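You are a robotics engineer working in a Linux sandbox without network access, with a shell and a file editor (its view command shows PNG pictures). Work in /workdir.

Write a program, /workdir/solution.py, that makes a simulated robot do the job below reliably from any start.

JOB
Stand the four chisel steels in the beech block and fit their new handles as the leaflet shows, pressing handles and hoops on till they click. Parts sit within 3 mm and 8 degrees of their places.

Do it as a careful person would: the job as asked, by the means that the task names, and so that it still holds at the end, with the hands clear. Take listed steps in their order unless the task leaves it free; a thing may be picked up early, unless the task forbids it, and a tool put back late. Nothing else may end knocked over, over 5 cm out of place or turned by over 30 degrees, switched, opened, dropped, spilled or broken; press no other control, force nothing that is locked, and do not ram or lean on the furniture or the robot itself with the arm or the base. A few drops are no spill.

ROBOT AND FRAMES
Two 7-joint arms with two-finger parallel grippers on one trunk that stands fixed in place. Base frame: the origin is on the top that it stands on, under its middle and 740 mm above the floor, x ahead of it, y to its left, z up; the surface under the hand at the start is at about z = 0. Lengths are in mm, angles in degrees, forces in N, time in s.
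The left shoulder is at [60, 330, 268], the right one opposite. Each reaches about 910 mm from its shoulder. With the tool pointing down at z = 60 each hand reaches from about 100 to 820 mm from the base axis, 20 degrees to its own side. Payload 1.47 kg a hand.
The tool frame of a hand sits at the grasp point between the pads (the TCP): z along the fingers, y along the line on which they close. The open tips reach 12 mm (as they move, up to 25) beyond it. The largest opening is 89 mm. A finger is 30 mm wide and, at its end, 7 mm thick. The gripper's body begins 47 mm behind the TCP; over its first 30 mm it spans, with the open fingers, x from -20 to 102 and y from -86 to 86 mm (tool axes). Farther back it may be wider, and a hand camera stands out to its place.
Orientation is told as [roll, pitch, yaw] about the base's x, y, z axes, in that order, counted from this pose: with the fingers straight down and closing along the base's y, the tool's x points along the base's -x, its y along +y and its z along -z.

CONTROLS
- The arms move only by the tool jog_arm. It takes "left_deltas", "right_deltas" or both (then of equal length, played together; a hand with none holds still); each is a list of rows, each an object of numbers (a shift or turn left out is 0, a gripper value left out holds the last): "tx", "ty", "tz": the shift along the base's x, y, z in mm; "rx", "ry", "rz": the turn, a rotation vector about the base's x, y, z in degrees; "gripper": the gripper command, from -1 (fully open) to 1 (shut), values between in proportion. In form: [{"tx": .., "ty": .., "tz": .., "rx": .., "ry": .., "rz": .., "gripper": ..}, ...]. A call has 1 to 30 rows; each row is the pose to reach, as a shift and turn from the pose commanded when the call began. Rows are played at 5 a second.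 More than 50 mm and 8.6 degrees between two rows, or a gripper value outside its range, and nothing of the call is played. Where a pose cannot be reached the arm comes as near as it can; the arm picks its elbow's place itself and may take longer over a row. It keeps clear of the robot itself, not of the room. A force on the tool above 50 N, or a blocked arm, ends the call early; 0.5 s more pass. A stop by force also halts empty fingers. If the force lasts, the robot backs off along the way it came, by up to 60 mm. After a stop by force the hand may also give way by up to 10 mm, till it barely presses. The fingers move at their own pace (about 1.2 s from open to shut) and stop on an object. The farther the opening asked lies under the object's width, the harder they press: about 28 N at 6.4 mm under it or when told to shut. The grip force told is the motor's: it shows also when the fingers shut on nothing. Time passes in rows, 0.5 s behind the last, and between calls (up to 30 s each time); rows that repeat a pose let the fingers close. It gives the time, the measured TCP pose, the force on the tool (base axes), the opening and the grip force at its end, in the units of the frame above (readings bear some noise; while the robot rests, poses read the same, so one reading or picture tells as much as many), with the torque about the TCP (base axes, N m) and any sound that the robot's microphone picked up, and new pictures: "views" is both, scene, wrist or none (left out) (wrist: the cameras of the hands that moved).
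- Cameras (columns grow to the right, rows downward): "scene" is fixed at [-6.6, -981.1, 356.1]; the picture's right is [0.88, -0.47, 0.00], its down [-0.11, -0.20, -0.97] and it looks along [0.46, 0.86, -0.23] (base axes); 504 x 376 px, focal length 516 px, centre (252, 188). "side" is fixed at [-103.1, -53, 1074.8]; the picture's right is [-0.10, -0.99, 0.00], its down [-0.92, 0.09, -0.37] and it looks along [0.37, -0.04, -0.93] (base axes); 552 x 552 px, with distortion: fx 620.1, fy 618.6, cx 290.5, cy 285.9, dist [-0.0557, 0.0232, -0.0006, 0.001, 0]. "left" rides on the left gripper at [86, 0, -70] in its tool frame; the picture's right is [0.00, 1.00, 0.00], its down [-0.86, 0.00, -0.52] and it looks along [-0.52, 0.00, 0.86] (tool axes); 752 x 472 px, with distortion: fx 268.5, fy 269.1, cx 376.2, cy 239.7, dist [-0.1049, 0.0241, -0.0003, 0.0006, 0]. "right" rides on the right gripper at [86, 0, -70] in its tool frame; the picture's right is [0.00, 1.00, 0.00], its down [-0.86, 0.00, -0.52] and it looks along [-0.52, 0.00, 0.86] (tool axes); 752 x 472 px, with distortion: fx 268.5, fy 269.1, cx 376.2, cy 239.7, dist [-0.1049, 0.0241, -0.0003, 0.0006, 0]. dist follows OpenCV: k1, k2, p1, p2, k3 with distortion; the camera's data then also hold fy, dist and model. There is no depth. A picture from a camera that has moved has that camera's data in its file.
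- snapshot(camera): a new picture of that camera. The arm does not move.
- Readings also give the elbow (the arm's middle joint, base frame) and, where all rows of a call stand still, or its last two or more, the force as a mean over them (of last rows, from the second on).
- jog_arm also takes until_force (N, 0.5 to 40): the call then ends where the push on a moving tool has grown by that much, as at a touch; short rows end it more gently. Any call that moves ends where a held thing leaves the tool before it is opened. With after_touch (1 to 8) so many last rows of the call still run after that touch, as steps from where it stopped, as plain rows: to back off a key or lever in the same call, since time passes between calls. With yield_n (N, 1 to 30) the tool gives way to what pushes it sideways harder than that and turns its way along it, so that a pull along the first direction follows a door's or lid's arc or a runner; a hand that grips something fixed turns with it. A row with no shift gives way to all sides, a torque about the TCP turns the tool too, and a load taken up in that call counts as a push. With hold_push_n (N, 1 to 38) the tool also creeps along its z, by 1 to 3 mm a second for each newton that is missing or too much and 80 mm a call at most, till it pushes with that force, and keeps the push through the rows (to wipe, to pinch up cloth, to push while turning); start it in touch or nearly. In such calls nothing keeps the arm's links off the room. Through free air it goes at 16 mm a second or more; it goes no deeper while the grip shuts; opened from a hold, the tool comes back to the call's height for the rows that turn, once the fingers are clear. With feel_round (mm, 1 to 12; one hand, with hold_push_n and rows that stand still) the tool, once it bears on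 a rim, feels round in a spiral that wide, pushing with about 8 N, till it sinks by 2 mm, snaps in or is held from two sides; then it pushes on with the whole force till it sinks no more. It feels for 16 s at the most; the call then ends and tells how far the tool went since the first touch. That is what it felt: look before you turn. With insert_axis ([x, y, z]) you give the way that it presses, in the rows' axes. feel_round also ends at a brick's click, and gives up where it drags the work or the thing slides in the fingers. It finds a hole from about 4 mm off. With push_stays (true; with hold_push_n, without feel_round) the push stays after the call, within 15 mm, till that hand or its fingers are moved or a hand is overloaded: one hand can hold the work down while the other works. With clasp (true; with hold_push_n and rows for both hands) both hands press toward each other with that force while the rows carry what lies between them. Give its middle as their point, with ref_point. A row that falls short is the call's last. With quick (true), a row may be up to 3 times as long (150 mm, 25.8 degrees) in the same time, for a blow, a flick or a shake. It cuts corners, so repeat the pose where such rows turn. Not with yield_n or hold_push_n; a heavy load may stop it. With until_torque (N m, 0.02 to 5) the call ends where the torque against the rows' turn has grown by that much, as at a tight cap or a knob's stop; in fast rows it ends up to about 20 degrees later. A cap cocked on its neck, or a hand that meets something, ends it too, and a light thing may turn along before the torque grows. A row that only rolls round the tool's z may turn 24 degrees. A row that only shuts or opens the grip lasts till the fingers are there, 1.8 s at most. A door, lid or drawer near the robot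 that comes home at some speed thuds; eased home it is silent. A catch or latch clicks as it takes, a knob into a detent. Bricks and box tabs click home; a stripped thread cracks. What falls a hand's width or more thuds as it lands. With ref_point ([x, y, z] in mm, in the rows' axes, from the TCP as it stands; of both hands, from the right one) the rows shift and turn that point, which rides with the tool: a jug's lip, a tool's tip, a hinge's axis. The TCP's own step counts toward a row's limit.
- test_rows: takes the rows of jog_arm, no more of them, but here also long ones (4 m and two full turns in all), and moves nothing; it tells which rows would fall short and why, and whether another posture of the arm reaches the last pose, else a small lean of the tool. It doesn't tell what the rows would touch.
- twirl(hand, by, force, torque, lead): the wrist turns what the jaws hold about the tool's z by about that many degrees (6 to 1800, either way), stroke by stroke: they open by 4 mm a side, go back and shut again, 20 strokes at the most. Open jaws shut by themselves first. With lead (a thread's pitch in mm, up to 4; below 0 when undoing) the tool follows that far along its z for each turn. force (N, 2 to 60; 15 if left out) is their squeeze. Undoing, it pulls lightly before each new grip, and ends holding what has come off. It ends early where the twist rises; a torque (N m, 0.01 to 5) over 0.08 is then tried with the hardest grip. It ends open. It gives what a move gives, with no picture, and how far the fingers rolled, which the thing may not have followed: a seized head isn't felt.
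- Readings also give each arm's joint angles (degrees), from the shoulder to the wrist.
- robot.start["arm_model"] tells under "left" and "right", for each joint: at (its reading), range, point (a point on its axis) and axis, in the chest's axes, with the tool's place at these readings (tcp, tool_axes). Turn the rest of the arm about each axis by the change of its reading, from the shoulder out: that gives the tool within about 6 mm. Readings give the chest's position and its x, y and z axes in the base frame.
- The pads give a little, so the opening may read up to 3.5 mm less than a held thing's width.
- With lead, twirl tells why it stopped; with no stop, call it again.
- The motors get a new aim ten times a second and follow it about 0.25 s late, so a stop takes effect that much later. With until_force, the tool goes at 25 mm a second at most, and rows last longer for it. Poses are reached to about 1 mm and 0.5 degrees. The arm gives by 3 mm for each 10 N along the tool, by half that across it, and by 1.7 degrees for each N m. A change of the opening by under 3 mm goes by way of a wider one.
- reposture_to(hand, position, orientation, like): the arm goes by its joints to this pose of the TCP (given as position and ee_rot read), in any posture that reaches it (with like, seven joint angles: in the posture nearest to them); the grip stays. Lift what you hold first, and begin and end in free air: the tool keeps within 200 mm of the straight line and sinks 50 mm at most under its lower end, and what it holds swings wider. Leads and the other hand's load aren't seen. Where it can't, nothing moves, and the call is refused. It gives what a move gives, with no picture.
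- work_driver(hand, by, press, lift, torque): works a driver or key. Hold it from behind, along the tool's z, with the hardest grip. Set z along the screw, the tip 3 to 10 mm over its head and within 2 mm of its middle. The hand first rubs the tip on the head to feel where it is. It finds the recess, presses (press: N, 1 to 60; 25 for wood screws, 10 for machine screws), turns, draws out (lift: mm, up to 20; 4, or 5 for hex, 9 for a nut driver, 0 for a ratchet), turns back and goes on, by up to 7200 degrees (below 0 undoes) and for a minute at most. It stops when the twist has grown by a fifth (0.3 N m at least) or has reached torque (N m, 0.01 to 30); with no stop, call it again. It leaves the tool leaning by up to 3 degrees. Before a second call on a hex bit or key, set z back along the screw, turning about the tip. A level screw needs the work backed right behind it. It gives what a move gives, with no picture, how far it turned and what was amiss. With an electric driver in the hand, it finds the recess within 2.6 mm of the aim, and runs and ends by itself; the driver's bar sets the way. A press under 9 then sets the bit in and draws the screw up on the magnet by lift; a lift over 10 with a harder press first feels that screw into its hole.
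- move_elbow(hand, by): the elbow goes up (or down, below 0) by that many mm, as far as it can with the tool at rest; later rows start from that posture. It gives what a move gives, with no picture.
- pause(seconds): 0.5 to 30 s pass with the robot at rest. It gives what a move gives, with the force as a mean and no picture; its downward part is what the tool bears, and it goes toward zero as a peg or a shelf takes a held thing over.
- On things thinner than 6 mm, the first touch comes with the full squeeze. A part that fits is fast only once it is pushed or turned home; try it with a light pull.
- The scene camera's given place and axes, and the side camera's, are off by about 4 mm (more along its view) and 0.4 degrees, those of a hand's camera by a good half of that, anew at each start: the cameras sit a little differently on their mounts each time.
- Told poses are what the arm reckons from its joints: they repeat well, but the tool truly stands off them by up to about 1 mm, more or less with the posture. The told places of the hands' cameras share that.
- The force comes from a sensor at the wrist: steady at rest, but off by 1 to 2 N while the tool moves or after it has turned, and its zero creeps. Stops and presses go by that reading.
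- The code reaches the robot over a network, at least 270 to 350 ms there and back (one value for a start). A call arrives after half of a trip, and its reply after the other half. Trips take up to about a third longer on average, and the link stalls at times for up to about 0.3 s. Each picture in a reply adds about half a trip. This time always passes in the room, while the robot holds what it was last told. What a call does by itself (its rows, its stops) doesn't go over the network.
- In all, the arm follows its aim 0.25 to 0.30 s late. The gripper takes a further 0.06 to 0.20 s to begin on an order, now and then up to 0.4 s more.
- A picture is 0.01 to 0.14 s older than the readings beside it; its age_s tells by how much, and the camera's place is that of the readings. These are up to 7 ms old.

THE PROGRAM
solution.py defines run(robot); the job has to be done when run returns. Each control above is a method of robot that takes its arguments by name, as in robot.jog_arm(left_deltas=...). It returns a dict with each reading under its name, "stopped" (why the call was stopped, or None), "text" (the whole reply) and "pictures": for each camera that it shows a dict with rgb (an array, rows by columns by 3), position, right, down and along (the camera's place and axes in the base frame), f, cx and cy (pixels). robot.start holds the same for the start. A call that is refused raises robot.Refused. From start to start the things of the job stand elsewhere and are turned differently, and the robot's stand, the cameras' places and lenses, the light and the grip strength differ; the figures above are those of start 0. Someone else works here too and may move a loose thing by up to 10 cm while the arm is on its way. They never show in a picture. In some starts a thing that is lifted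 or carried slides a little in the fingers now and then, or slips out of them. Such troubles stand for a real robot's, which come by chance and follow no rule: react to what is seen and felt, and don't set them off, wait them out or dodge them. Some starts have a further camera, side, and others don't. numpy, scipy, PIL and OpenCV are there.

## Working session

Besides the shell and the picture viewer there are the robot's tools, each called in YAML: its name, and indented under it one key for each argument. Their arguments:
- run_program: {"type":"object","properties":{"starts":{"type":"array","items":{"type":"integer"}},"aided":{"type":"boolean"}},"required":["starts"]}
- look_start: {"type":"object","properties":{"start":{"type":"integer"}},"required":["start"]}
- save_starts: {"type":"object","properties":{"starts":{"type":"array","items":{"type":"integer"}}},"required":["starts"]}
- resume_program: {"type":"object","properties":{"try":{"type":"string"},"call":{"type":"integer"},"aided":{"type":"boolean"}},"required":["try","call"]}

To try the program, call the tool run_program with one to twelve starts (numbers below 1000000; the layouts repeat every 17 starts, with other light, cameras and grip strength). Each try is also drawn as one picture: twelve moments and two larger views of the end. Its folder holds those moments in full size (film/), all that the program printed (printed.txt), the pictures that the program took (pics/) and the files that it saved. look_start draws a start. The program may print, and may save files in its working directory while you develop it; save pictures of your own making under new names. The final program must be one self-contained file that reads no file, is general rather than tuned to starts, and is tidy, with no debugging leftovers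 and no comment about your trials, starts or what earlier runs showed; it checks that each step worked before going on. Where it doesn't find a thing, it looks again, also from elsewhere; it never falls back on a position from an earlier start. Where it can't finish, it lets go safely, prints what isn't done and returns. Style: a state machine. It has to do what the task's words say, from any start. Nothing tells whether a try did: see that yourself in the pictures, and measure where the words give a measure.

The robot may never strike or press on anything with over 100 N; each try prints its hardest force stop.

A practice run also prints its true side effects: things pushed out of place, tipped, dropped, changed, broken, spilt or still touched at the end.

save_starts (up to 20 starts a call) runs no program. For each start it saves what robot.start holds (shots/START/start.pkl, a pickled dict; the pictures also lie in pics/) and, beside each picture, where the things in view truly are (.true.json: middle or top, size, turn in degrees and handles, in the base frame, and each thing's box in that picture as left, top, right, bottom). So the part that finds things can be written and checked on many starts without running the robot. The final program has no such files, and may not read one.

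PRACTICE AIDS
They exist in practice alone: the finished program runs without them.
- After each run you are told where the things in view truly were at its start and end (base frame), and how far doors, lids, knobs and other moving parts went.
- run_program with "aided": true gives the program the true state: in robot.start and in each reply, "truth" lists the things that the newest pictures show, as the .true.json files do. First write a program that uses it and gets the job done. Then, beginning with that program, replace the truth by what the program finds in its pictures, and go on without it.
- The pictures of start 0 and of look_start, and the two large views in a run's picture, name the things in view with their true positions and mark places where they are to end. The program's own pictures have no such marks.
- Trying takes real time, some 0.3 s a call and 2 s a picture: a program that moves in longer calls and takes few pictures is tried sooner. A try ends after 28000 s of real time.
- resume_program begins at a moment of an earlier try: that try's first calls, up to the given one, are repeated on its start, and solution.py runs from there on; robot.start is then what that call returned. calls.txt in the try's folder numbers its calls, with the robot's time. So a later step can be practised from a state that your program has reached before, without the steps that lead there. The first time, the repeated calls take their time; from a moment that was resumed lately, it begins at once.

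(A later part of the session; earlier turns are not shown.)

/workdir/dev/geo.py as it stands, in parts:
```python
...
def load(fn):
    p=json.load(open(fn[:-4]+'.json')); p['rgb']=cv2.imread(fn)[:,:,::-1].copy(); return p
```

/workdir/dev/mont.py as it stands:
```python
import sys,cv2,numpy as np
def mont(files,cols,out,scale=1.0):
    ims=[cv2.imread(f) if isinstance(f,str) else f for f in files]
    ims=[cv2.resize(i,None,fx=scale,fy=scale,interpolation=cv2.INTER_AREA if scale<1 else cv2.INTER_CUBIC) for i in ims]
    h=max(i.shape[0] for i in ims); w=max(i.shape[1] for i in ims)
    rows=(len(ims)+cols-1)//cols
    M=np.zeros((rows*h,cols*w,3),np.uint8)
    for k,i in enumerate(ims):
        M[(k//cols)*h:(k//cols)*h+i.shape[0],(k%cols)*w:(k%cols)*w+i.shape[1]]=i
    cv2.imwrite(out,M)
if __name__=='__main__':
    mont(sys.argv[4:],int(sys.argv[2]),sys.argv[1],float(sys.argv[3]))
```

```bash
cd /workdir; cat src/d_view.py src/e_arm.py
```

```text
# ---------------------------------------------------------------- pictures

LOG_LEVELS = np.log(np.arange(256) + 25).astype(np.float32)
PLAIN_EDGE = 0.05


def fingertip(width):
    """How far the fingertips reach beyond the TCP at this opening."""
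    return np.sqrt(55 ** 2 - (width / 2 - 9) ** 2) - 29.5


def finger_boxes(width):
    """Boxes (x, y, z spans) round the pad, the knuckle and the link of the finger on the +y side."""
    half, tip = width / 2, fingertip(width)
    return [((-15, 15), (half, half + 8), (tip - 14, tip)),
            ((-15, 15), (half, half + 12), (tip - 42, tip - 14)),
            ((-16, 16), (half, half + 20), (tip - 52, tip - 42)),
            ((-18, 18), (half, half + 33), (tip - 70, tip - 52)),
            ((-19, 19), (half, max(half + 42, 56)), (-77, min(tip - 62, -42)))]


def sample(image, spots):
    """Bilinear lookup at any array of pixel positions."""
    flat = np.ascontiguousarray(spots, np.float32).reshape(-1, 2)
    padded = np.zeros((-(-len(flat) // 4096) * 4096, 2), np.float32)
    padded[:len(flat)] = flat
    values = cv2.remap(image, padded.reshape(-1, 4096, 2), None, cv2.INTER_LINEAR)
    return values.reshape((-1,) + image.shape[2:])[:len(flat)].reshape(spots.shape[:-1] + image.shape[2:])


class View:
    """A wrist picture, with the camera's pose and a mask of what the gripper leaves free."""

    def __init__(self, picture, arm):
        self.rgb, self.arm, self.tool = np.asarray(picture["rgb"], np.uint8), arm, arm.tool
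        left, _, right = np.linalg.svd(np.array([picture[key] for key in ("right", "down", "along")]).T)
        self.told = shift(*picture["position"])
        self.told[:3, :3] = left @ right
        self.focal = np.array([picture["f"], picture.get("fy", picture["f"])])
        self.centre = np.array([picture["cx"], picture["cy"]])
        self.distortion = np.array(picture.get("dist", np.zeros(5)))
        self.width = arm.width
        self.mask_gripper()
        self._field = None

    @property
    def camera(self):
        return self.told @ self.arm.mount

    @property
    def eye(self):
        return origin(self.camera)

    def project(self, points):
        local = (points - self.eye) @ self.camera[:3, :3]
        depth = np.maximum(local[..., 2], length(local[..., :2]) / 2.3 + 1e-6)
        x, y = local[..., 0] / depth, local[..., 1] / depth
        k1, k2, p1, p2, k3 = self.distortion
        r2 = x * x + y * y
        scale = 1 + r2 * (k1 + r2 * (k2 + r2 * k3))
        bent = (x * scale + 2 * p1 * x * y + p2 * (r2 + 2 * x * x),
                y * scale + 2 * p2 * x * y + p1 * (r2 + 2 * y * y))
        return np.stack(bent, -1) * self.focal + self.centre

    def sees(self, points):
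        return sample(self.free, self.project(points)) > 200

    def mask_gripper(self):
        self.free = np.zeros(self.rgb.shape[:2], np.uint8)
        self.free[3:-3, 3:-3] = 255
        boxes = finger_boxes(self.width) + [((-38, 40), (0, 55), (-62, -50))]
        for spans, side in itertools.product(boxes, (1, -1)):
            corners = placed(self.tool, grid(*spans) * (1, side, 1))
            outline = cv2.convexHull(np.round(self.project(corners)).astype(np.int32))
            cv2.fillConvexPoly(self.free, outline, 0)
            cv2.polylines(self.free, [outline], True, 0, 4)

    def edge_field(self):
        """Edge direction (as a doubled angle) times edge strength (0 to 1), slightly spread."""
        if self._field is None:
            image = cv2.GaussianBlur(LOG_LEVELS[self.rgb], (0, 0), 0.8)
            du = cv2.Scharr(image, cv2.CV_32F, 1, 0, scale=1 / 32)
            dv = cv2.Scharr(image, cv2.CV_32F, 0, 1, scale=1 / 32)
            tensor = np.dstack([(du * du - dv * dv).mean(2), 2 * (du * dv).mean(2)])
            tensor /= (du * du + dv * dv).mean(2)[..., None] + (0.5 * PLAIN_EDGE) ** 2
            self._field = np.int8(127 * cv2.GaussianBlur(tensor, (0, 0), 0.8))
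        return self._field.astype(np.float32) / 127

    def outline(self, shape, poses):
        """Edge points of a shape at several poses: places, pixels, pixel normals, pixel lengths."""
        points, along = shape.edges(placed(inverse(poses), self.eye[None])[:, 0])
        shown = length(along).any(0)
        points, along = placed(poses, points[:, shown]), rotated(poses, along[:, shown])
        pixels = self.project(points)
        along = (self.project(points + 0.1 * along) - pixels) * 10
        weights = length(along)
        normals = along[..., ::-1] * (1, -1) / np.maximum(weights, 1e-9)[..., None]
        return points, pixels, normals, weights * (sample(self.free, pixels) > 200)

    def find_edges(self, pixels, normals, reach):
        """Offset along each normal to the likeliest edge within reach, and how plain that edge is."""
        offsets = np.arange(-reach - 2, reach + 2.1, 0.5)
        across = np.array([-1.5, 0, 1.5])[:, None, None, None] * (normals[:, None, ::-1] * (1, -1))
        spots = pixels[:, None] + offsets[:, None] * normals[:, None] + across
        levels = sample(self.rgb, spots).astype(np.float32)
        mean = levels.mean(0)
        slope = (mean[:, 3:] + mean[:, 2:-1] - mean[:, 1:-2] - mean[:, :-3]) / 2
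        skew = (levels[2] - levels[0])[:, 1:-2] / 6 + (levels[2] - levels[0])[:, 2:-1] / 6
        strength = length(slope)
        contrast = strength / length(mean[:, 1:-2] + 25)
        plain = contrast ** 2 / (contrast ** 2 + (0.6 * PLAIN_EDGE) ** 2)
        plain *= (strength ** 2 / (strength ** 2 + length(skew) ** 2 + 1e-6)) ** 4
        before, here, after = strength[:, :-2], strength[:, 1:-1], strength[:, 2:]
        peak = (here >= before) & (here > after)
        offsets = offsets[2:-3] + 0.25 + 0.25 * (before - after) / np.minimum(before + after - 2 * here, -1e-6)
        merit = peak * plain[:, 1:-1] * np.exp(-2 * (offsets / reach) ** 2)
        best = (np.arange(len(pixels)), merit.argmax(1))
        return np.where(peak, offsets, 0)[best], (peak * plain[:, 1:-1])[best]

    def measure(self, shape, pose, reach, hidden=None):
        """Compare a shape with the picture.

        Gives the edge points, how their offsets answer to a shift, the offsets,
        how plain the edges are, and the pixel length that each point stands for.
        """
        points, pixels, normals, weights = (item[0] for item in self.outline(shape, pose[None]))
        keep = weights > 0.2
        if hidden and keep.any():
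            keep[keep] = ~hidden(points[keep], self.eye)
        if not keep.any():
            return np.zeros((0, 3)), np.zeros((0, 3)), np.zeros(0), np.zeros(0), np.zeros(0)
        points, pixels, normals, weights = points[keep], pixels[keep], normals[keep], weights[keep]
        moved = self.project(points[:, None] + 0.1 * np.eye(3)) - pixels[:, None]
        answer = 10 * (moved * normals[:, None]).sum(-1)
        return (points, answer, *self.find_edges(pixels, normals, reach), weights)


def motion_rows(frame, points, answer):
    """How edge offsets answer to a shift (mm) and a turn (degrees) given in a frame."""
    axes = frame[:3, :3]
    return np.c_[answer @ axes, np.radians(np.cross(points - origin(frame), answer)) @ axes]


def trust(offsets, plain, weights, reach):
    return plain * weights / 4 / (1 + (offsets / (0.3 * reach)) ** 2) ** 2


def nudged(frame, motion):
    return frame @ shift(*motion[:3]) @ turn(*motion[3:]) @ inverse(frame)


def refine(shape, pose, views, frame, spread, hidden=None, reaches=(5, 4, 3, 3, 2, 2, 2)):
    """Fit a shape to the pictures' edges; gives its pose and a score from 0 to 1.

    spread: how far it may shift along and turn about the axes of frame (standard deviations).
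    """
    motion, stiffness, fitted = np.zeros(6), np.diag(1 / np.square(spread, dtype=float)), pose
    for reach in reaches:
        found = [view.measure(shape, fitted, reach, hidden) for view in views]
        points, answer, offsets, plain, weights = (np.concatenate(item) for item in zip(*found))
        rows = motion_rows(frame @ shift(*motion[:3]), points, answer)
        weighted = rows.T * trust(offsets, plain, weights, reach)
        motion += np.linalg.solve(weighted @ rows + stiffness, weighted @ offsets - stiffness @ motion)
        fitted = nudged(frame, motion) @ pose
    return fitted, (weights * plain * np.exp(-(offsets / 1.3) ** 2)).sum() / (weights.sum() + 30)


# ---------------------------------------------------------------- arms

class Setback(Exception):
    """A step did not go as planned."""


def ball(radius):
    """Points on the lower half of a sphere."""
    rings = [rotated(turn(z=spaced(0, 360, 45)[:-1]) @ turn(y=polar), UP) for polar in (90, 135)]
    return radius * np.vstack(rings + [-UP])


@functools.cache
def hand_points(width):
    """Points (tool frame) on the pads, on the knuckles and on the body of the hand."""
    boxes = finger_boxes(width)
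    pads = np.vstack([box_points(*spans, 5) for spans in boxes[:2]])
    knuckles = np.vstack([box_points(*spans, 11) for spans in boxes[2:]])
    body = np.vstack([box_points((-21, 38), (-58, 58), (-77, -47), 20),
                      box_points((-38, 40), (-55, 55), (-150, -77), 20),
                      box_points((38, 104), (-24, 24), (-105, -55), 17),
                      box_points((38, 80), (-15, 15), (-150, -105), 20)])
    return np.vstack([pads, pads * (1, -1, 1)]), np.vstack([knuckles, knuckles * (1, -1, 1)]), body


class Arm:
    """One arm: its latest readings, its kinematics and how its camera truly sits."""

    def __init__(self, name, start):
        self.name, self.side = name, 1 if name == "left" else -1
        model = start["arm_model"][name]
        chest = shift(*start["chest position"])
        chest[:3, :3] = np.transpose(start["chest axes"])
        self.pivots = placed(chest, np.array(model["point"]))
        self.axes = rotated(chest, np.array(model["axis"]))
        self.axes /= length(self.axes)[:, None]
        self.twists = np.zeros((7, 4, 4))
        self.twists[:, :3, :3] = np.cross(np.eye(3), self.axes[:, None])
        self.twists[:, :3, 3] = np.cross(self.pivots, self.axes)
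        self.modelled_at = np.array(model["at"])
        self.limits = np.array(model["range"]).T + [[3], [-3]]
        self.limits[0, 3] = 42
        self.shoulder = self.pivots[0]
        self.mount = np.eye(4)
        self.read(start)
        self.modelled_tool = self.tool

    def read(self, reply):
        self.tool = shift(*reply[self.name + "_position"])
        self.tool[:3, :3] = Rotation.from_euler("xyz", reply[self.name + "_ee_rot"], degrees=True).as_matrix()
        self.tool = self.tool @ POINTING_DOWN
        self.joints = np.array(reply[self.name + "_joint angles"])
        self.width = reply[self.name + "_gripper_width"]

    def forward(self, joints):
        """Tool poses, joint pivots and joint axes for rows of joint angles."""
        angles = np.radians(joints - self.modelled_at)[..., None, None]
        links = np.eye(4) + np.sin(angles) * self.twists + (1 - np.cos(angles)) * (self.twists @ self.twists)
        for k in range(1, 7):
            links[:, k] = links[:, k - 1] @ links[:, k]
        pivots = placed(links, self.pivots[:, None])[:, :, 0]
        return links[:, 6] @ self.modelled_tool, pivots, rotated(links, self.axes[:, None])[:, :, 0]

    def polar(self, tools, last_joint=0.0):
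        """Bearing and distance from the shoulder, height, lean (2) and spin of tool poses."""
        offset = origin(tools) - self.shoulder
        bearing = heading(offset)
        local = turn(z=-bearing) @ tools @ POINTING_DOWN
        swing = np.cross(UP, local[..., :3, 2])
        swing *= (lean(local) / np.maximum(length(swing), 1e-9))[..., None]
        spin = heading((turn(-swing[..., 0], -swing[..., 1]) @ local)[..., :3, 0])
        natural = self.side * (last_joint + 180)
        return np.stack([bearing, length(offset[..., :2]), origin(tools)[..., 2],
                         swing[..., 0], swing[..., 1], natural + wrapped(spin - natural)], -1)

    def tools_at(self, polar):
        bearing, distance, height, swing_x, swing_y, spin = polar.T
        return (shift(*self.shoulder[:2]) @ turn(z=bearing) @ shift(distance, 0, height)
                @ turn(swing_x, swing_y) @ turn(z=spin) @ POINTING_DOWN)

    def postures(self, tools, last_joint=0.0):
        """Joint angles for tool poses, and their strain: 0 when easy, infinite when out of reach."""
        polar = self.polar(tools, last_joint)
        joints = np.tile([0.0, -20, 0, 120, 0, 70, 0], (len(tools), 1))
        joints[:, 0], joints[:, 6] = -self.side * polar[:, 0], self.side * polar[:, 5] - 180
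        mobility = np.array([1, 1, 0.3, 1, 1, 1, 1])
        free = np.ones(joints.shape)
        for _ in range(22):
            reached, pivots, axes = self.forward(joints)
            error = np.c_[(origin(tools) - origin(reached)) / 300,
                          np.radians(rotation_vector(tools @ inverse(reached)))]
            jacobian = np.concatenate([np.cross(axes, origin(reached)[:, None] - pivots) / 300, axes], 2)
            weighted = jacobian * (mobility * free)[..., None]
            pull = np.linalg.solve(np.swapaxes(jacobian, 1, 2) @ weighted + 2e-3 * np.eye(6), error[..., None])
            step = np.degrees(weighted @ pull)[..., 0]
            wanted = joints + step / np.maximum(1, np.abs(step).max(1, keepdims=True) / 25)
            joints = np.clip(wanted, *self.limits)
            free = np.where(wanted == joints, 1, 0.01)
        margin = np.minimum(joints - self.limits[0], self.limits[1] - joints)
        strain = (np.maximum(0, 1 - margin / 22) ** 2).sum(1) * 3 + (joints[:, 2] / 70) ** 2
        strain += 2 * np.maximum(0, 1 - np.abs(joints[:, 5]) / 25)
        return joints, np.where(length(error) < 0.01, strain, np.inf)

    def link_points(self, joints):
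        """Points under the forearm and the wrist."""
        tools, pivots, axes = self.forward(joints)
        elbow, wrist, back = pivots[:, 3], pivots[:, 5], -tools[:, :3, 2]
        centres = [elbow + t * (wrist - elbow) for t in (0.25, 0.45, 0.65, 0.85)]
        centres += [wrist + 30 * axes[:, 5], wrist - 30 * axes[:, 5]]
        centres += [origin(tools) + distance * back for distance in (185, 247)]
        return (np.stack(centres, 1)[:, :, None] + ball(52)).reshape(len(joints), -1, 3)
```

```bash
cd /workdir; cat dev/off.py dev/base.py dev/geo.py; cat solution.py
```

```text
"""offline helpers"""
import sys; sys.path.insert(0,'/workdir'); sys.path.insert(0,'/workdir/dev')
import json,glob,os,pickle,time
import numpy as np, cv2
import main as M
from main import *
from rect import vstack,hstack
from mont import mont
np.set_printoptions(precision=2,suppress=True,linewidth=160)
CAM=np.eye(4); CAM[:3,:3]=np.array([[0,1,0],[-.8563,0,-.5164],[-.5164,0,.8563]]).T; CAM[:3,3]=[86,0,-70]
class FakeArm:
    def __init__(s,name): s.name=name; s.mount=np.eye(4); s.width=88.9; s.tool=None
def loadview(fn,arms,width=88.9):
    p=json.load(open(fn[:-4]+'.json')); p['rgb']=cv2.imread(fn)[:,:,::-1].copy()
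    arm=arms['left' if 'left' in os.path.basename(fn) else 'right']
    T=np.eye(4); u,_,v=np.linalg.svd(np.array([p['right'],p['down'],p['along']]).T); T[:3,:3]=u@v; T[:3,3]=p['position']
    arm.tool=T@inverse(CAM); arm.width=width
    v=View(p,arm); v.name=os.path.basename(fn); return v
def newarms(): return {h:FakeArm(h) for h in('left','right')}
def draw(v,items,box=None,s=4,gamma=.8,mask=False,hidden=None):
    """items: [(shape,pose)]"""
    O=[[i[0] for i in v.outline(sh,p[None])] for sh,p in items]
    if box is None:
        px=np.vstack([o[1] for o in O]); lo=np.maximum(px.min(0)-12,0).astype(int); hi=np.minimum(px.max(0)+12,[752,472]).astype(int); box=(*lo,*hi)
    x0,y0,x1,y1=box
    if x1<=x0 or y1<=y0: return np.zeros((4,4,3),np.uint8)
    im=v.rgb[y0:y1,x0:x1,::-1].copy()
    if mask: im[v.free[y0:y1,x0:x1]==0,2]=120
    im=(255*(cv2.resize(im,None,fx=s,fy=s,interpolation=cv2.INTER_CUBIC)/255.)**gamma).astype(np.uint8)
    for P,px,n,w in O:
        if hidden: w=w*~hidden(P,v.eye)
        for u in ((px[w>.2]-[x0,y0]+.5)*s-.5): cv2.circle(im,(int(u[0]*16),int(u[1]*16)),16 if s>2 else 8,(0,255,0),-1,cv2.LINE_AA,4)
    return im
def sheet(ims,W=1500):
    rows=[];row=[];w=0
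    for i in ims:
        if w+i.shape[1]>W and row: rows.append(hstack(row));row=[];w=0
        row.append(i);w+=i.shape[1]+2
    rows.append(hstack(row)); return vstack(rows)
import numpy as np, cv2, pickle, os
from scipy.spatial.transform import Rotation as Rot
R0=np.diag([-1.,1.,-1.])
def Rof(rpy): return Rot.from_euler('xyz',rpy,degrees=True).as_matrix()@R0
class B:
    def __init__(s,robot):
        s.r=robot; s.last=robot.start; s.n=0
        s.cmd={h:(np.array(s.last[h+'_position'],float),Rof(s.last[h+'_ee_rot'])) for h in('left','right')}
    def pose(s,h): return np.array(s.last[h+'_position'],float),Rof(s.last[h+'_ee_rot'])
    def move(s,h,p=None,R=None,g=None,step=40,astep=8,views=None,hold=0,**kw):
        p0,Ra=s.cmd[h]
        p=p0 if p is None else np.array(p,float); R=Ra if R is None else R
        rv=Rot.from_matrix(R@Ra.T).as_rotvec(degrees=True)
        n=int(max(1,np.ceil(np.linalg.norm(p-p0)/step),np.ceil(np.linalg.norm(rv)/astep)))
        if n+hold>30:
            s.move(h,(p+p0)/2,Rot.from_rotvec(rv/2,degrees=True).as_matrix()@Ra,g,step,astep)
            return s.move(h,p,R,g,step,astep,views,hold,**kw)
        rows=[]
        for i in list(range(1,n+1))+[n]*hold:
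            d=(p-p0)*i/n; r=rv*i/n
            row=dict(tx=d[0],ty=d[1],tz=d[2],rx=r[0],ry=r[1],rz=r[2])
            if g is not None: row['gripper']=g
            rows.append({k:float(v) for k,v in row.items()})
        if views: kw['views']=views
        s.last=s.r.jog_arm(**{h+'_deltas':rows},**kw)
        s.cmd[h]=(p,R)
        if s.last['stopped'] or 'out of reach' in s.last['text']: s.cmd[h]=s.pose(h)
        L=s.last
        print(h[0],np.round(p,1),'at',L[h+'_position'],L[h+'_ee_rot'],'F',L[h+'_wrist_force'],'w',L[h+'_gripper_width'],L[h+'_grip_force'],'t',L['t'],'J',np.round(L[h+'_joint angles']).astype(int)); extra(L)
        return s.last
    def snap(s,cam,name=None):
        r=s.r.snapshot(camera=cam); p=r['pictures'][cam]
        if name: pickle.dump({k:v for k,v in r.items()},open(name+'.pkl','wb'))
        return p
    def camat(s,h,c,target,yaw=0,**kw):
        c=np.array(c,float); d=np.array(target,float)-c; d/=np.linalg.norm(d)
        yaw=np.degrees(np.arctan2(d[1],d[0])); el=np.degrees(np.arccos(-d[2]))
        R=Rof([0,-(el-31.1),yaw])
        return s.move(h,c-R@np.array([86,0,-70.]),R,**kw)

    def truth(s,name,near=None):
        T=[t for t in s.last.get('truth',[]) if name in t['name']]
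        if near is not None: T.sort(key=lambda t:np.linalg.norm(np.array(t['centre'][:2])-near[:2])); T=T[:1]
        for t in T: print('   TRUTH',t['name'],t['centre'],t['yaw'],t['tilt'],t['foot_top_z'])
def G(w): return 1-2*w/89.
STD=('t:','left_','right_','chest','left joints','right joints','stops so far')
def extra(r):
    for l in r['text'].split('\n'):
        if not l.startswith(STD): print('      >>',l[:130])
def repo(b,h,p,rpy,like=None):
    try:
        kw={} if like is None else dict(like=like)
        b.last=b.r.reposture_to(hand=h,position=p,orientation=rpy,**kw)
        b.cmd[h]=(np.array(p,float),Rof(rpy)); L=b.last
        print('REPO',h,p,rpy,like,'at',L[h+'_position'],L[h+'_ee_rot'],'t',L['t'],'J',L[h+'_joint angles']); extra(L)
    except b.r.Refused as e: print('REFUSED',e)
import numpy as np, cv2, pickle, json
def K(p): return np.array([[p['f'],0,p['cx']],[0,p.get('fy',p['f']),p['cy']],[0,0,1.]])
def D(p): return np.array(p.get('dist',[0,0,0,0,0]),float)
def RC(p):
    M=np.array([p['right'],p['down'],p['along']],float); u,_,v=np.linalg.svd(M); return u@v
def ray(p,uv):
    uv=np.array(uv,float).reshape(-1,1,2)
    n=cv2.undistortPointsIter(uv,K(p),D(p),None,None,(3,50,1e-9)).reshape(-1,2)
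    d=np.c_[n,np.ones(len(n))]@RC(p); return d/np.linalg.norm(d,axis=1)[:,None]
def proj(p,X):
    X=np.array(X,float).reshape(-1,3); c=(X-np.array(p['position']))@RC(p).T
    return cv2.projectPoints(c,np.zeros(3),np.zeros(3),K(p),D(p))[0].reshape(-1,2)
def onz(p,uv,z):
    d=ray(p,uv); o=np.array(p['position']); return o+d*((z-o[2])/d[:,2])[:,None]
def tri(obs):
    A=np.zeros((3,3));b=np.zeros(3)
    for p,uv in obs:
        d=ray(p,uv)[0]; M=np.eye(3)-np.outer(d,d); A+=M; b+=M@np.array(p['position'])
    return np.linalg.solve(A,b)
def load(fn):
    p=json.load(open(fn[:-4]+'.json')); p['rgb']=cv2.imread(fn)[:,:,::-1].copy(); return p
import sys; sys.path.insert(0,'/workdir/dev')
from base import *
def look(b,h,target,dist,yaw,el,up=True,aim=8):
    # el: angle of the line of sight from the vertical
    t=np.array(target,float); R=Rof([0,-(el+aim-31.1),yaw])
    d=np.array([np.sin(np.radians(el))*np.cos(np.radians(yaw)),np.sin(np.radians(el))*np.sin(np.radians(yaw)),-np.cos(np.radians(el))])
    p=t-d*dist-R@np.array([86,0,-70.])
    if up:
        q=b.cmd[h][0].copy(); q[2]=230; b.move(h,q); b.move(h,[p[0],p[1],230],R)
    b.move(h,p,R,hold=2,views='wrist')
def run(robot):
    b=B(robot)
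    b.move('left',[380,430,300])
    look(b,'right',[458,-448,15],120,0,0,aim=5)
    look(b,'right',[458,-400,12],135,-90,40)
    look(b,'right',[458,-470,15],135,-130,30)
    look(b,'right',[247,-43,18],135,-90,5)
    look(b,'right',[247,-43,18],140,-60,50)
    look(b,'right',[453,-257,100],135,20,55)
    look(b,'right',[335,-78,66],125,0,0)
    b.move('right',[335,-100,260]); b.move('right',[380,-430,300],Rof([0,0,0]))
    look(b,'left',[335,78,66],125,0,0)
    look(b,'left',[231,63,20],135,0,5)
    look(b,'left',[231,63,20],140,20,50)
    look(b,'left',[520,377,17],190,30,5)
    look(b,'left',[389,315,130],140,30,60)
    # lift the wide steel and show it to the right camera
    b.move('left',[*b.cmd['left'][0][:2],230]); b.move('left',[469,315,230],Rof([0,0,0]),g=G(40)); b.move('left',[469,315,157],hold=1)
    b.move('left',g=1); b.move('left',[469,315,300],views='wrist'); b.move('left',[400,150,380],views='wrist')
    look(b,'right',[400,150,290],170,30,75,up=False)
    b.move('left',R=Rof([0,0,30]),hold=1); b.snap('right')
    b.move('left',R=Rof([0,0,75]),hold=1); b.snap('right')
    b.move('left',R=Rof([0,0,120]),hold=1); b.snap('right')
```

```bash
cd /workdir; cat dev/ls_truth.py dev/mont.py dev/rect.py; ls shots/0 shots/0/pics; python3 - <<'E'
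import json
t=json.load(open('shots/0/pics/000_side.true.json')) if __import__('os').path.exists('shots/0/pics/000_side.true.json') else None
print(json.dumps(t)[:3000])
E
```

```text
import json,glob,sys,pickle
for s in range(17,34):
    T={}
    for f in sorted(glob.glob(f'shots/{s}/pics/*.true.json')):
        for t in json.load(open(f))['things']:
            T[(t['name'],tuple(t['centre']))]=t
    st=pickle.load(open(f'shots/{s}/start.pkl','rb'))
    print('== start',s,len(T),list(st['pictures']),st['left_position'],st['right_position'],st['left_ee_rot'],st['right_ee_rot'],st['chest position'])
    for k in sorted(T):
        t=T[k]; print('  ',t['name'].ljust(22),t['centre'],t['size'],'yaw',t['yaw'],'tilt',t['tilt'],t['foot_top_z'], {kk:vv for kk,vv in t.items() if kk not in ('name','centre','size','yaw','tilt','foot_top_z','box')} or '')
import sys,cv2,numpy as np
def mont(files,cols,out,scale=1.0):
    ims=[cv2.imread(f) if isinstance(f,str) else f for f in files]
    ims=[cv2.resize(i,None,fx=scale,fy=scale,interpolation=cv2.INTER_AREA if scale<1 else cv2.INTER_CUBIC) for i in ims]
    h=max(i.shape[0] for i in ims); w=max(i.shape[1] for i in ims)
    rows=(len(ims)+cols-1)//cols
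    M=np.zeros((rows*h,cols*w,3),np.uint8)
    for k,i in enumerate(ims):
        M[(k//cols)*h:(k//cols)*h+i.shape[0],(k%cols)*w:(k%cols)*w+i.shape[1]]=i
    cv2.imwrite(out,M)
if __name__=='__main__':
    mont(sys.argv[4:],int(sys.argv[2]),sys.argv[1],float(sys.argv[3]))
import sys; sys.path.insert(0,'/workdir/dev')
from geo import *
def rect(p,o,ex,ey,xr,yr,s=8,grid=5,gain=1.0):
    o,ex,ey=map(lambda a:np.array(a,float),(o,ex,ey))
    xs=np.arange(xr[0]*s,xr[1]*s)/s; ys=np.arange(yr[0]*s,yr[1]*s)/s
    X=o+xs[None,:,None]*ex+ys[:,None,None]*ey
    uv=proj(p,X.reshape(-1,3)).reshape(len(ys),len(xs),2).astype(np.float32)
    im=cv2.remap(p['rgb'][:,:,::-1].copy(),uv[...,0],uv[...,1],cv2.INTER_CUBIC)
    im=np.clip(im*float(gain),0,255).astype(np.uint8)
    for x in range(int(np.ceil(xr[0]/grid)*grid),xr[1],grid):
        for y in range(int(np.ceil(yr[0]/grid)*grid),yr[1],grid):
            c=(int((x-xr[0])*s),int((y-yr[0])*s)); cv2.circle(im,c,1,(255,0,255) if x%(2*grid) or y%(2*grid) else (0,255,0),-1)
        if x%(2*grid)==0: cv2.putText(im,str(x),(int((x-xr[0])*s)-8,12),0,.4,(0,0,255),1)
    for y in range(int(np.ceil(yr[0]/grid)*grid),yr[1],grid):
        if y%(2*grid)==0: cv2.putText(im,str(y),(2,int((y-yr[0])*s)+4),0,.4,(0,0,255),1)
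    return im
def vstack(ims):
    w=max(i.shape[1] for i in ims); return np.vstack([np.pad(i,((0,2),(0,w-i.shape[1]),(0,0))) for i in ims])
def hstack(ims):
    w=max(i.shape[0] for i in ims); return np.hstack([np.pad(i,((0,w-i.shape[0]),(0,2),(0,0))) for i in ims])
shots/0:
pics
start.pkl

shots/0/pics:
000_left.json
000_left.png
000_left.true.json
000_right.json
000_right.png
000_right.true.json
000_scene.json
000_scene.png
000_scene.true.json
000_side.json
000_side.png
000_side.true.json
{"time_s": 0.0, "things": [{"name": "narrow chisel steel", "centre": [469.0, 135.0, 88.0], "size": [19.0, 19.0, 144.0], "yaw": -90.0, "tilt": 1, "foot_top_z": [16.0, 160.0], "box": [144, 182, 161, 214]}, {"name": "brass ferrule", "centre": [468.0, 275.0, 20.0], "size": [23.0, 23.0, 16.0], "yaw": -151.0, "tilt": 0, "foot_top_z": [12.0, 28.0], "box": [81, 220, 96, 235]}, {"name": "medium chisel steel", "centre": [389.0, 215.0, 88.0], "size": [19.0, 19.0, 144.0], "yaw": -90.0, "tilt": 1, "foot_top_z": [16.0, 160.0], "box": [97, 228, 120, 257]}, {"name": "brass ferrule", "centre": [503.0, 96.0, 20.0], "size": [23.0, 23.0, 16.0], "yaw": 45.0, "tilt": 0, "foot_top_z": [12.0, 28.0], "box": [174, 196, 188, 211]}, {"name": "wide chisel steel", "centre": [469.0, 215.0, 88.0], "size": [22.0, 19.0, 144.0], "yaw": -90.0, "tilt": 1, "foot_top_z": [16.0, 160.0], "box": [106, 193, 122, 219]}, {"name": "brass ferrule", "centre": [233.0, -12.0, 20.0], "size": [23.0, 23.0, 16.0], "yaw": -133.0, "tilt": 0, "foot_top_z": [12.0, 28.0], "box": [241, 323, 254, 338]}, {"name": "broadest chisel steel", "centre": [483.0, 26.0, 19.0], "size": [30.0, 19.0, 144.0], "yaw": -176.0, "tilt": 86, "foot_top_z": [4.0, 33.0], "box": [180, 198, 256, 218]}, {"name": "brass ferrule", "centre": [166.0, 217.0, 8.0], "size": [23.0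, 23.0, 16.0], "yaw": -59.0, "tilt": 0, "foot_top_z": [0.0, 16.0], "box": [112, 374, 128, 389]}, {"name": "ash handle", "centre": [351.0, -335.0, 69.0], "size": [32.0, 32.0, 114.0], "yaw": -56.0, "tilt": 0, "foot_top_z": [12.0, 127.0], "box": [409, 224, 433, 260]}, {"name": "steel hoop", "centre": [434.0, -87.0, 18.0], "size": [28.0, 27.0, 12.0], "yaw": -14.0, "tilt": 0, "foot_top_z": [12.0, 25.0], "box": [271, 219, 286, 235]}, {"name": "boxwood handle", "centre": [482.0, -314.0, 69.0], "size": [32.0, 32.0, 114.0], "yaw": 111.0, "tilt": 0, "foot_top_z": [12.0, 127.0], "box": [389, 161, 408, 200]}, {"name": "steel hoop", "centre": [523.0, -434.0, 14.0], "size": [28.0, 27.0, 12.0], "yaw": -63.0, "tilt": 40, "foot_top_z": [-3.0, 30.0], "box": [441, 168, 455, 179]}, {"name": "stained handle", "centre": [158.0, -248.0, 15.0], "size": [32.0, 32.0, 114.0], "yaw": -92.0, "tilt": 88, "foot_top_z": [-10.0, 39.0], "box": [374, 327, 397, 392]}, {"name": "steel hoop", "centre": [323.0, -442.0, 18.0], "size": [28.0, 27.0, 12.0], "yaw": -139.0, "tilt": 0, "foot_top_z": [12.0, 25.0], "box": [466, 256, 482, 271]}, {"name": "walnut handle", "centre": [259.0, -429.0, 69.0], "size": [32.0, 32.0, 114.0], "yaw": 76.0, "tilt": 0, "foot_top_z": [12.0, 127.0], "box": [468, 267, 498, 301]}, {"name": "steel hoop", "centre": [243.0, -140.0, 18.0], "size": [28.0, 27.0, 12.0], "yaw": 48.0, "tilt": 0, "foot_top_z": [12.0, 25.0], "box": [311, 311, 326, 328]}]}
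```

View /workdir/start0/pics/000_side.png

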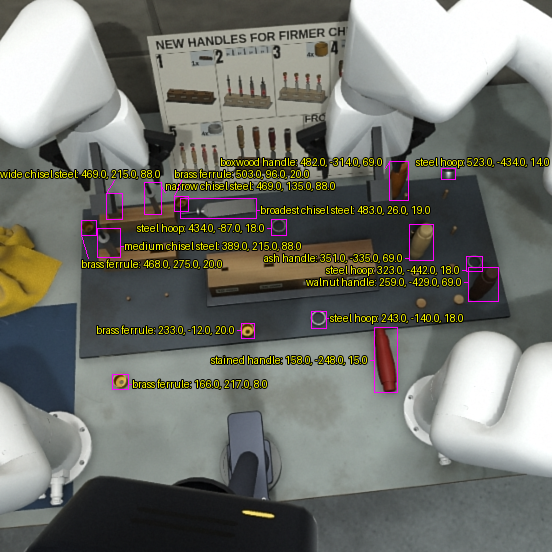

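View /workdir/start0/pics/000_scene.png

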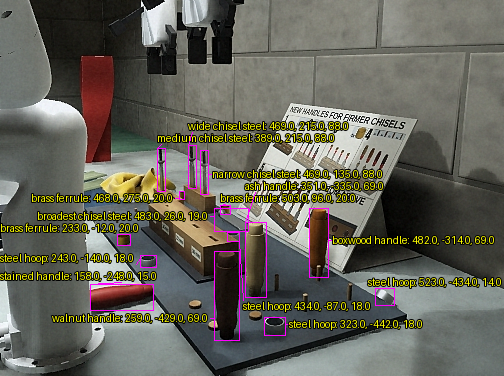

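```bash
cd /workdir; cat > dev/truth.py <<'E'
import json,glob,pickle,numpy as np
def layout(s):
    """all true things for the layout of start s (union over saved starts)"""
    T={}
    for k in (s%17,s%17+17):
        for f in sorted(glob.glob(f'/workdir/shots/{k}/pics/*.true.json')):
            for t in json.load(open(f))['things']:
                key=None
                for kk,u in T.items():
                    if u['name']==t['name'] and np.linalg.norm(np.subtract(u['centre'],t['centre']))<6: key=kk
                if key is None: T[len(T)]=t
    return sorted(T.values(),key=lambda t:t['name'].split()[-1]+t['name'])
if __name__=='__main__':
    for s in range(17):
        L=layout(s)
        print(s,len(L),' '.join('%s(%d,%d,%d%s)'%((t['name'][:2]+t['name'].split()[-1][:2].upper()),*t['centre'],'' if t['tilt']<5 else ' t%d y%d'%(t['tilt'],t['yaw'])) for t in L))
E
python3 dev/truth.py
```

```text
0 16 brFE(468,275,20) brFE(503,96,20) brFE(233,-12,20) brFE(166,217,8) asHA(351,-335,69) boHA(482,-314,69) stHA(158,-248,15 t88 y-92) waHA(259,-429,69) stHO(434,-87,18) stHO(523,-434,14 t40 y-63) stHO(323,-442,18) stHO(243,-140,18) brST(483,26,19 t86 y-176) meST(389,215,88) naST(469,135,88) wiST(469,215,88)
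1 16 brFE(314,557,8) brFE(200,133,20) brFE(379,509,20) brFE(397,153,20) asHA(123,-9,57) boHA(515,-101,57) stHA(459,-139,69) waHA(382,-140,69) stHO(90,-209,6) stHO(410,57,18) stHO(172,219,18) stHO(364,84,18) brST(458,86,19 t86 y-175) meST(339,465,88) naST(419,385,88) wiST(419,465,88)
2 16 brFE(423,69,20) brFE(462,177,20) brFE(562,328,8) brFE(231,63,20) asHA(458,-448,15 t87 y175) boHA(453,-257,69) stHA(565,-251,57) waHA(375,-249,69) stHO(414,-127,18) stHO(247,-43,18) stHO(523,-326,14 t42 y-21) stHO(208,-340,14 t43 y30) brST(506,377,17 t78 y-94) meST(389,315,88) naST(469,235,88) wiST(469,315,88)
3 16 brFE(526,243,14 t39 y-76) brFE(217,329,20) brFE(427,365,20) brFE(491,109,20) asHA(443,-261,69) boHA(218,-109,69) stHA(293,-238,69) waHA(472,-371,69) stHO(251,-444,6) stHO(398,-429,6 t180 y4) stHO(461,-85,18) stHO(463,-142,18) brST(249,96,20 t89 y-148) meST(389,315,88) naST(469,235,88) wiST(469,315,88)
4 16 brFE(388,358,20) brFE(466,17,20) brFE(340,263,20) brFE(235,259,20) asHA(220,-319,69) boHA(247,-133,69) stHA(232,-49,69) waHA(462,-74,69) stHO(339,-198,18) stHO(437,-376,18) stHO(445,-251,18) stHO(252,-397,14 t43 y73) brST(423,187,19 t86 y170) meST(389,315,88) naST(469,235,88) wiST(469,315,88)
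5 16 brFE(393,281,20) brFE(271,305,12 t90 y-1) brFE(288,92,20) brFE(171,44,8) asHA(157,-128,15 t89 y79) boHA(424,-391,69) stHA(430,-182,69) waHA(225,-481,69) stHO(249,-366,18) stHO(152,-225,6) stHO(470,-485,18) stHO(181,-311,6) brST(234,-37,16 t94 y-51) meST(389,215,88) naST(469,135,88) wiST(469,215,88)
6 16 brFE(263,346,20) brFE(251,-27,20) brFE(242,198,20) brFE(422,13,20) asHA(534,-252,57) boHA(496,-133,69) stHA(171,-171,57) waHA(433,-47,69) stHO(471,-340,18) stHO(182,-341,6 t180 y-85) stHO(244,-96,18) stHO(371,-220,18) brST(217,154,15 t90 y-123) meST(389,315,88) naST(469,235,88) wiST(469,315,88)
7 16 brFE(171,86,8) brFE(525,162,13 t45 y63) brFE(546,209,8) brFE(156,203,8) asHA(447,-117,69) boHA(464,-238,69) stHA(466,-59,69) waHA(463,-183,69) stHO(220,-146,18) stHO(414,-284,18) stHO(208,-309,14 t43 y36) stHO(244,-484,18) brST(502,301,10 t90 y-99) meST(389,215,88) naST(469,135,88) wiST(469,215,88)
8 16 brFE(201,386,20) brFE(517,371,8) brFE(340,417,20) brFE(420,216,20) asHA(139,66,57) boHA(413,-89,69) stHA(370,-198,69) waHA(452,-331,69) stHO(200,8,18) stHO(84,-210,6) stHO(334,-144,18) stHO(216,-348,14 t39 y32) brST(405,484,12 t93 y11) meST(339,365,88) naST(419,285,88) wiST(419,365,88)
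9 16 brFE(201,119,8) brFE(397,536,20) brFE(163,367,8) brFE(533,464,8) asHA(326,-194,69) boHA(432,136,69) stHA(329,-49,69) waHA(174,64,57) stHO(125,211,6) stHO(437,-295,6) stHO(229,68,18) stHO(412,-143,18) brST(434,217,21 t89 y133) meST(389,465,88) naST(469,385,88) wiST(469,465,88)
10 16 brFE(283,252,20) brFE(530,298,11 t90 y-53) brFE(344,165,20) brFE(227,-107,20) asHA(461,-72,69) boHA(531,-418,57) stHA(385,-371,69) waHA(486,-290,69) stHO(117,-199,6) stHO(336,-487,18) stHO(450,-471,18) stHO(418,-179,18) brST(457,272,19 t86 y70) meST(391,215,88) naST(471,135,88) wiST(471,215,88)
11 16 brFE(191,9,20) brFE(124,137,8) brFE(293,333,20) brFE(405,13,20) asHA(133,12,57) boHA(393,-143,69) stHA(393,-34,69) waHA(514,-297,57) stHO(271,-384,18) stHO(202,-343,18) stHO(173,-122,18) stHO(420,-433,6) brST(220,314,19 t86 y49) meST(339,315,88) naST(419,235,88) wiST(419,315,88)
12 16 brFE(169,424,8) brFE(179,149,8) brFE(448,505,8) brFE(512,319,20) asHA(226,79,69) boHA(442,-31,69) stHA(161,-179,57) waHA(470,81,69) stHO(256,-250,18) stHO(231,-81,18) stHO(141,82,6) stHO(204,29,13 t33 y-95) brST(441,238,19 t86 y36) meST(389,415,88) naST(469,335,88) wiST(469,415,88)
13 16 brFE(185,388,8) brFE(285,447,20) brFE(205,118,14 t42 y-52) brFE(445,112,20) asHA(510,-61,69) boHA(187,-103,57) stHA(175,82,19 t98 y-67) waHA(324,-311,57) stHO(223,-293,14 t40 y100) stHO(485,-242,18) stHO(330,-255,18) stHO(237,-20,18) brST(487,29,19 t86 y-27) meST(389,415,88) naST(469,335,88) wiST(469,415,88)
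14 17 beBL(285,-150,41) brFE(139,-60,8) brFE(268,251,13 t38 y-150) brFE(334,214,20) brFE(429,-159,20) asHA(368,-326,69) boHA(371,-176,69) stHA(371,-256,69) waHA(224,-527,69) stHO(107,-123,6) stHO(25,-441,6) stHO(456,-270,18) stHO(378,-119,18) brST(161,-141,15 t90 y-142) meST(339,165,88) naST(419,85,88) wiST(419,165,88)
15 16 brFE(175,50,8) brFE(166,225,8) brFE(332,138,20) brFE(201,285,8) asHA(220,-233,69) boHA(232,-434,69) stHA(500,45,69) waHA(573,-501,15 t88 y-81) stHO(508,-55,18) stHO(139,-103,6) stHO(235,8,18) stHO(328,-454,6) brST(318,277,21 t89 y-162) meST(389,265,88) naST(469,185,88) wiST(469,265,88)
16 16 brFE(278,430,20) brFE(399,161,20) brFE(248,324,20) brFE(130,88,8) asHA(281,-196,69) boHA(43,-96,15 t88 y139) stHA(380,-332,69) waHA(205,-323,27 t88 y96) stHO(158,2,14 t46 y-103) stHO(426,-64,18) stHO(379,115,18) stHO(556,-208,6) brST(569,433,7 t86 y-52) meST(339,365,88) naST(419,285,88) wiST(419,365,88)
```

```bash
cd /workdir; python3 dev/mont.py /tmp/m.png 3 0.66 $(ls runs/011_start19/pics/*left.png | head -9); ls runs/011_start19/pics | head -40; cat runs/011_start19/printed.txt | cut -c1-200 | head -30; python3 -c "
import pickle
s=pickle.load(open('shots/19/start.pkl','rb'))
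print(s.keys()); print(s['arm_model']['left']['range']); print(s['pictures']['left'].keys())"
```

```text
000_left.json
000_left.png
000_right.json
000_right.png
000_scene.json
000_scene.png
000_side.json
000_side.png
002_left.json
002_left.png
002_right.json
002_right.png
004_left.json
004_left.png
004_right.json
004_right.png
007_left.json
007_left.png
007_right.json
007_right.png
009_left.json
009_left.png
009_right.json
009_right.png
012_left.json
012_left.png
012_right.json
012_right.png
014_left.json
014_left.png
014_right.json
014_right.png
017_left.json
017_left.png
017_right.json
017_right.png
test 0.27 every row is in reach
2.8 2.0 [330.1, 159.8, 239.8] [329.9, -159.6, 239.5] [  57.  -33.  -22.  143.  -12.   69. -136.] [  47.  -31.  -12.  143.   -7.   67. -141.]
test 0.51 every row is in reach
2.4 5.0 [520.0, 160.5, 249.1] [520.2, -159.9, 249.3] [  56.    4.  -36.  110.    3.   67. -162.] [  43.    4.  -24.  110.    2.   67. -161.]
test 0.37 every row is in reach
3.2 8.7 [519.9, 430.0, 239.5] [519.7, -429.7, 239.6] [  82.  -20.  -86.  114.  -22.   69. -176.] [  82.  -21.  -86.  114.  -22.   69. -175.]
test 0.49 every row is in reach
2.0 11.1 [389.5, 430.0, 240.4] [389.8, -429.9, 240.0] [  49.  -46.  -52.  137.  -36.   78. -164.] [  50.  -46.  -52.  136.  -36.   78. -164.]
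test 0.57 every row is in reach
3.4 15.4 [219.4, 589.9, 239.7] [220.3, -589.8, 240.2] [   4.  -54.  -47.  143.  -37.   83. -112.] [   4.  -54.  -47.  142.  -37.   83. -112.]
test 0.49 every row is in reach
5.8 19.6 [320.0, 430.2, 239.8] [320.0, -429.5, 239.8] [ -5. -31. -12. 141.  -8.  79. -12.] [ -5. -31. -11. 142.  -9.  79. -12.]
test 0.36 every row is in reach
2.4 22.9 [249.6, 169.6, 239.8] [249.8, -170.1, 239.3] [ 11. -36.  17. 144.  16.  85.  21.] [ 11. -36.  17. 144.  16.  85.  20.]
real 25.129058837890625 915.0890457630157
dict_keys(['stopped', 'text', 't', 'left_position', 'left_ee_rot', 'left_wrist_force', 'left_wrist_torque', 'left_gripper_width', 'left_grip_force', 'left_joint angles', 'left_elbow', 'right_position', 'right_ee_rot', 'right_wrist_force', 'right_wrist_torque', 'right_gripper_width', 'right_grip_force', 'right_joint angles', 'right_elbow', 'chest position', 'chest axes', 'pictures', 'arm_model'])
[[-175.0, 175.0], [-116.0, 118.0], [-175.0, 175.0], [-3.0, 181.0], [-175.0, 175.0], [-95.0, 178.0], [-175.0, 175.0]]
dict_keys(['position', 'right', 'down', 'along', 'f', 'cx', 'cy', 'fy', 'dist', 'model', 'age_s', 'rgb'])
```

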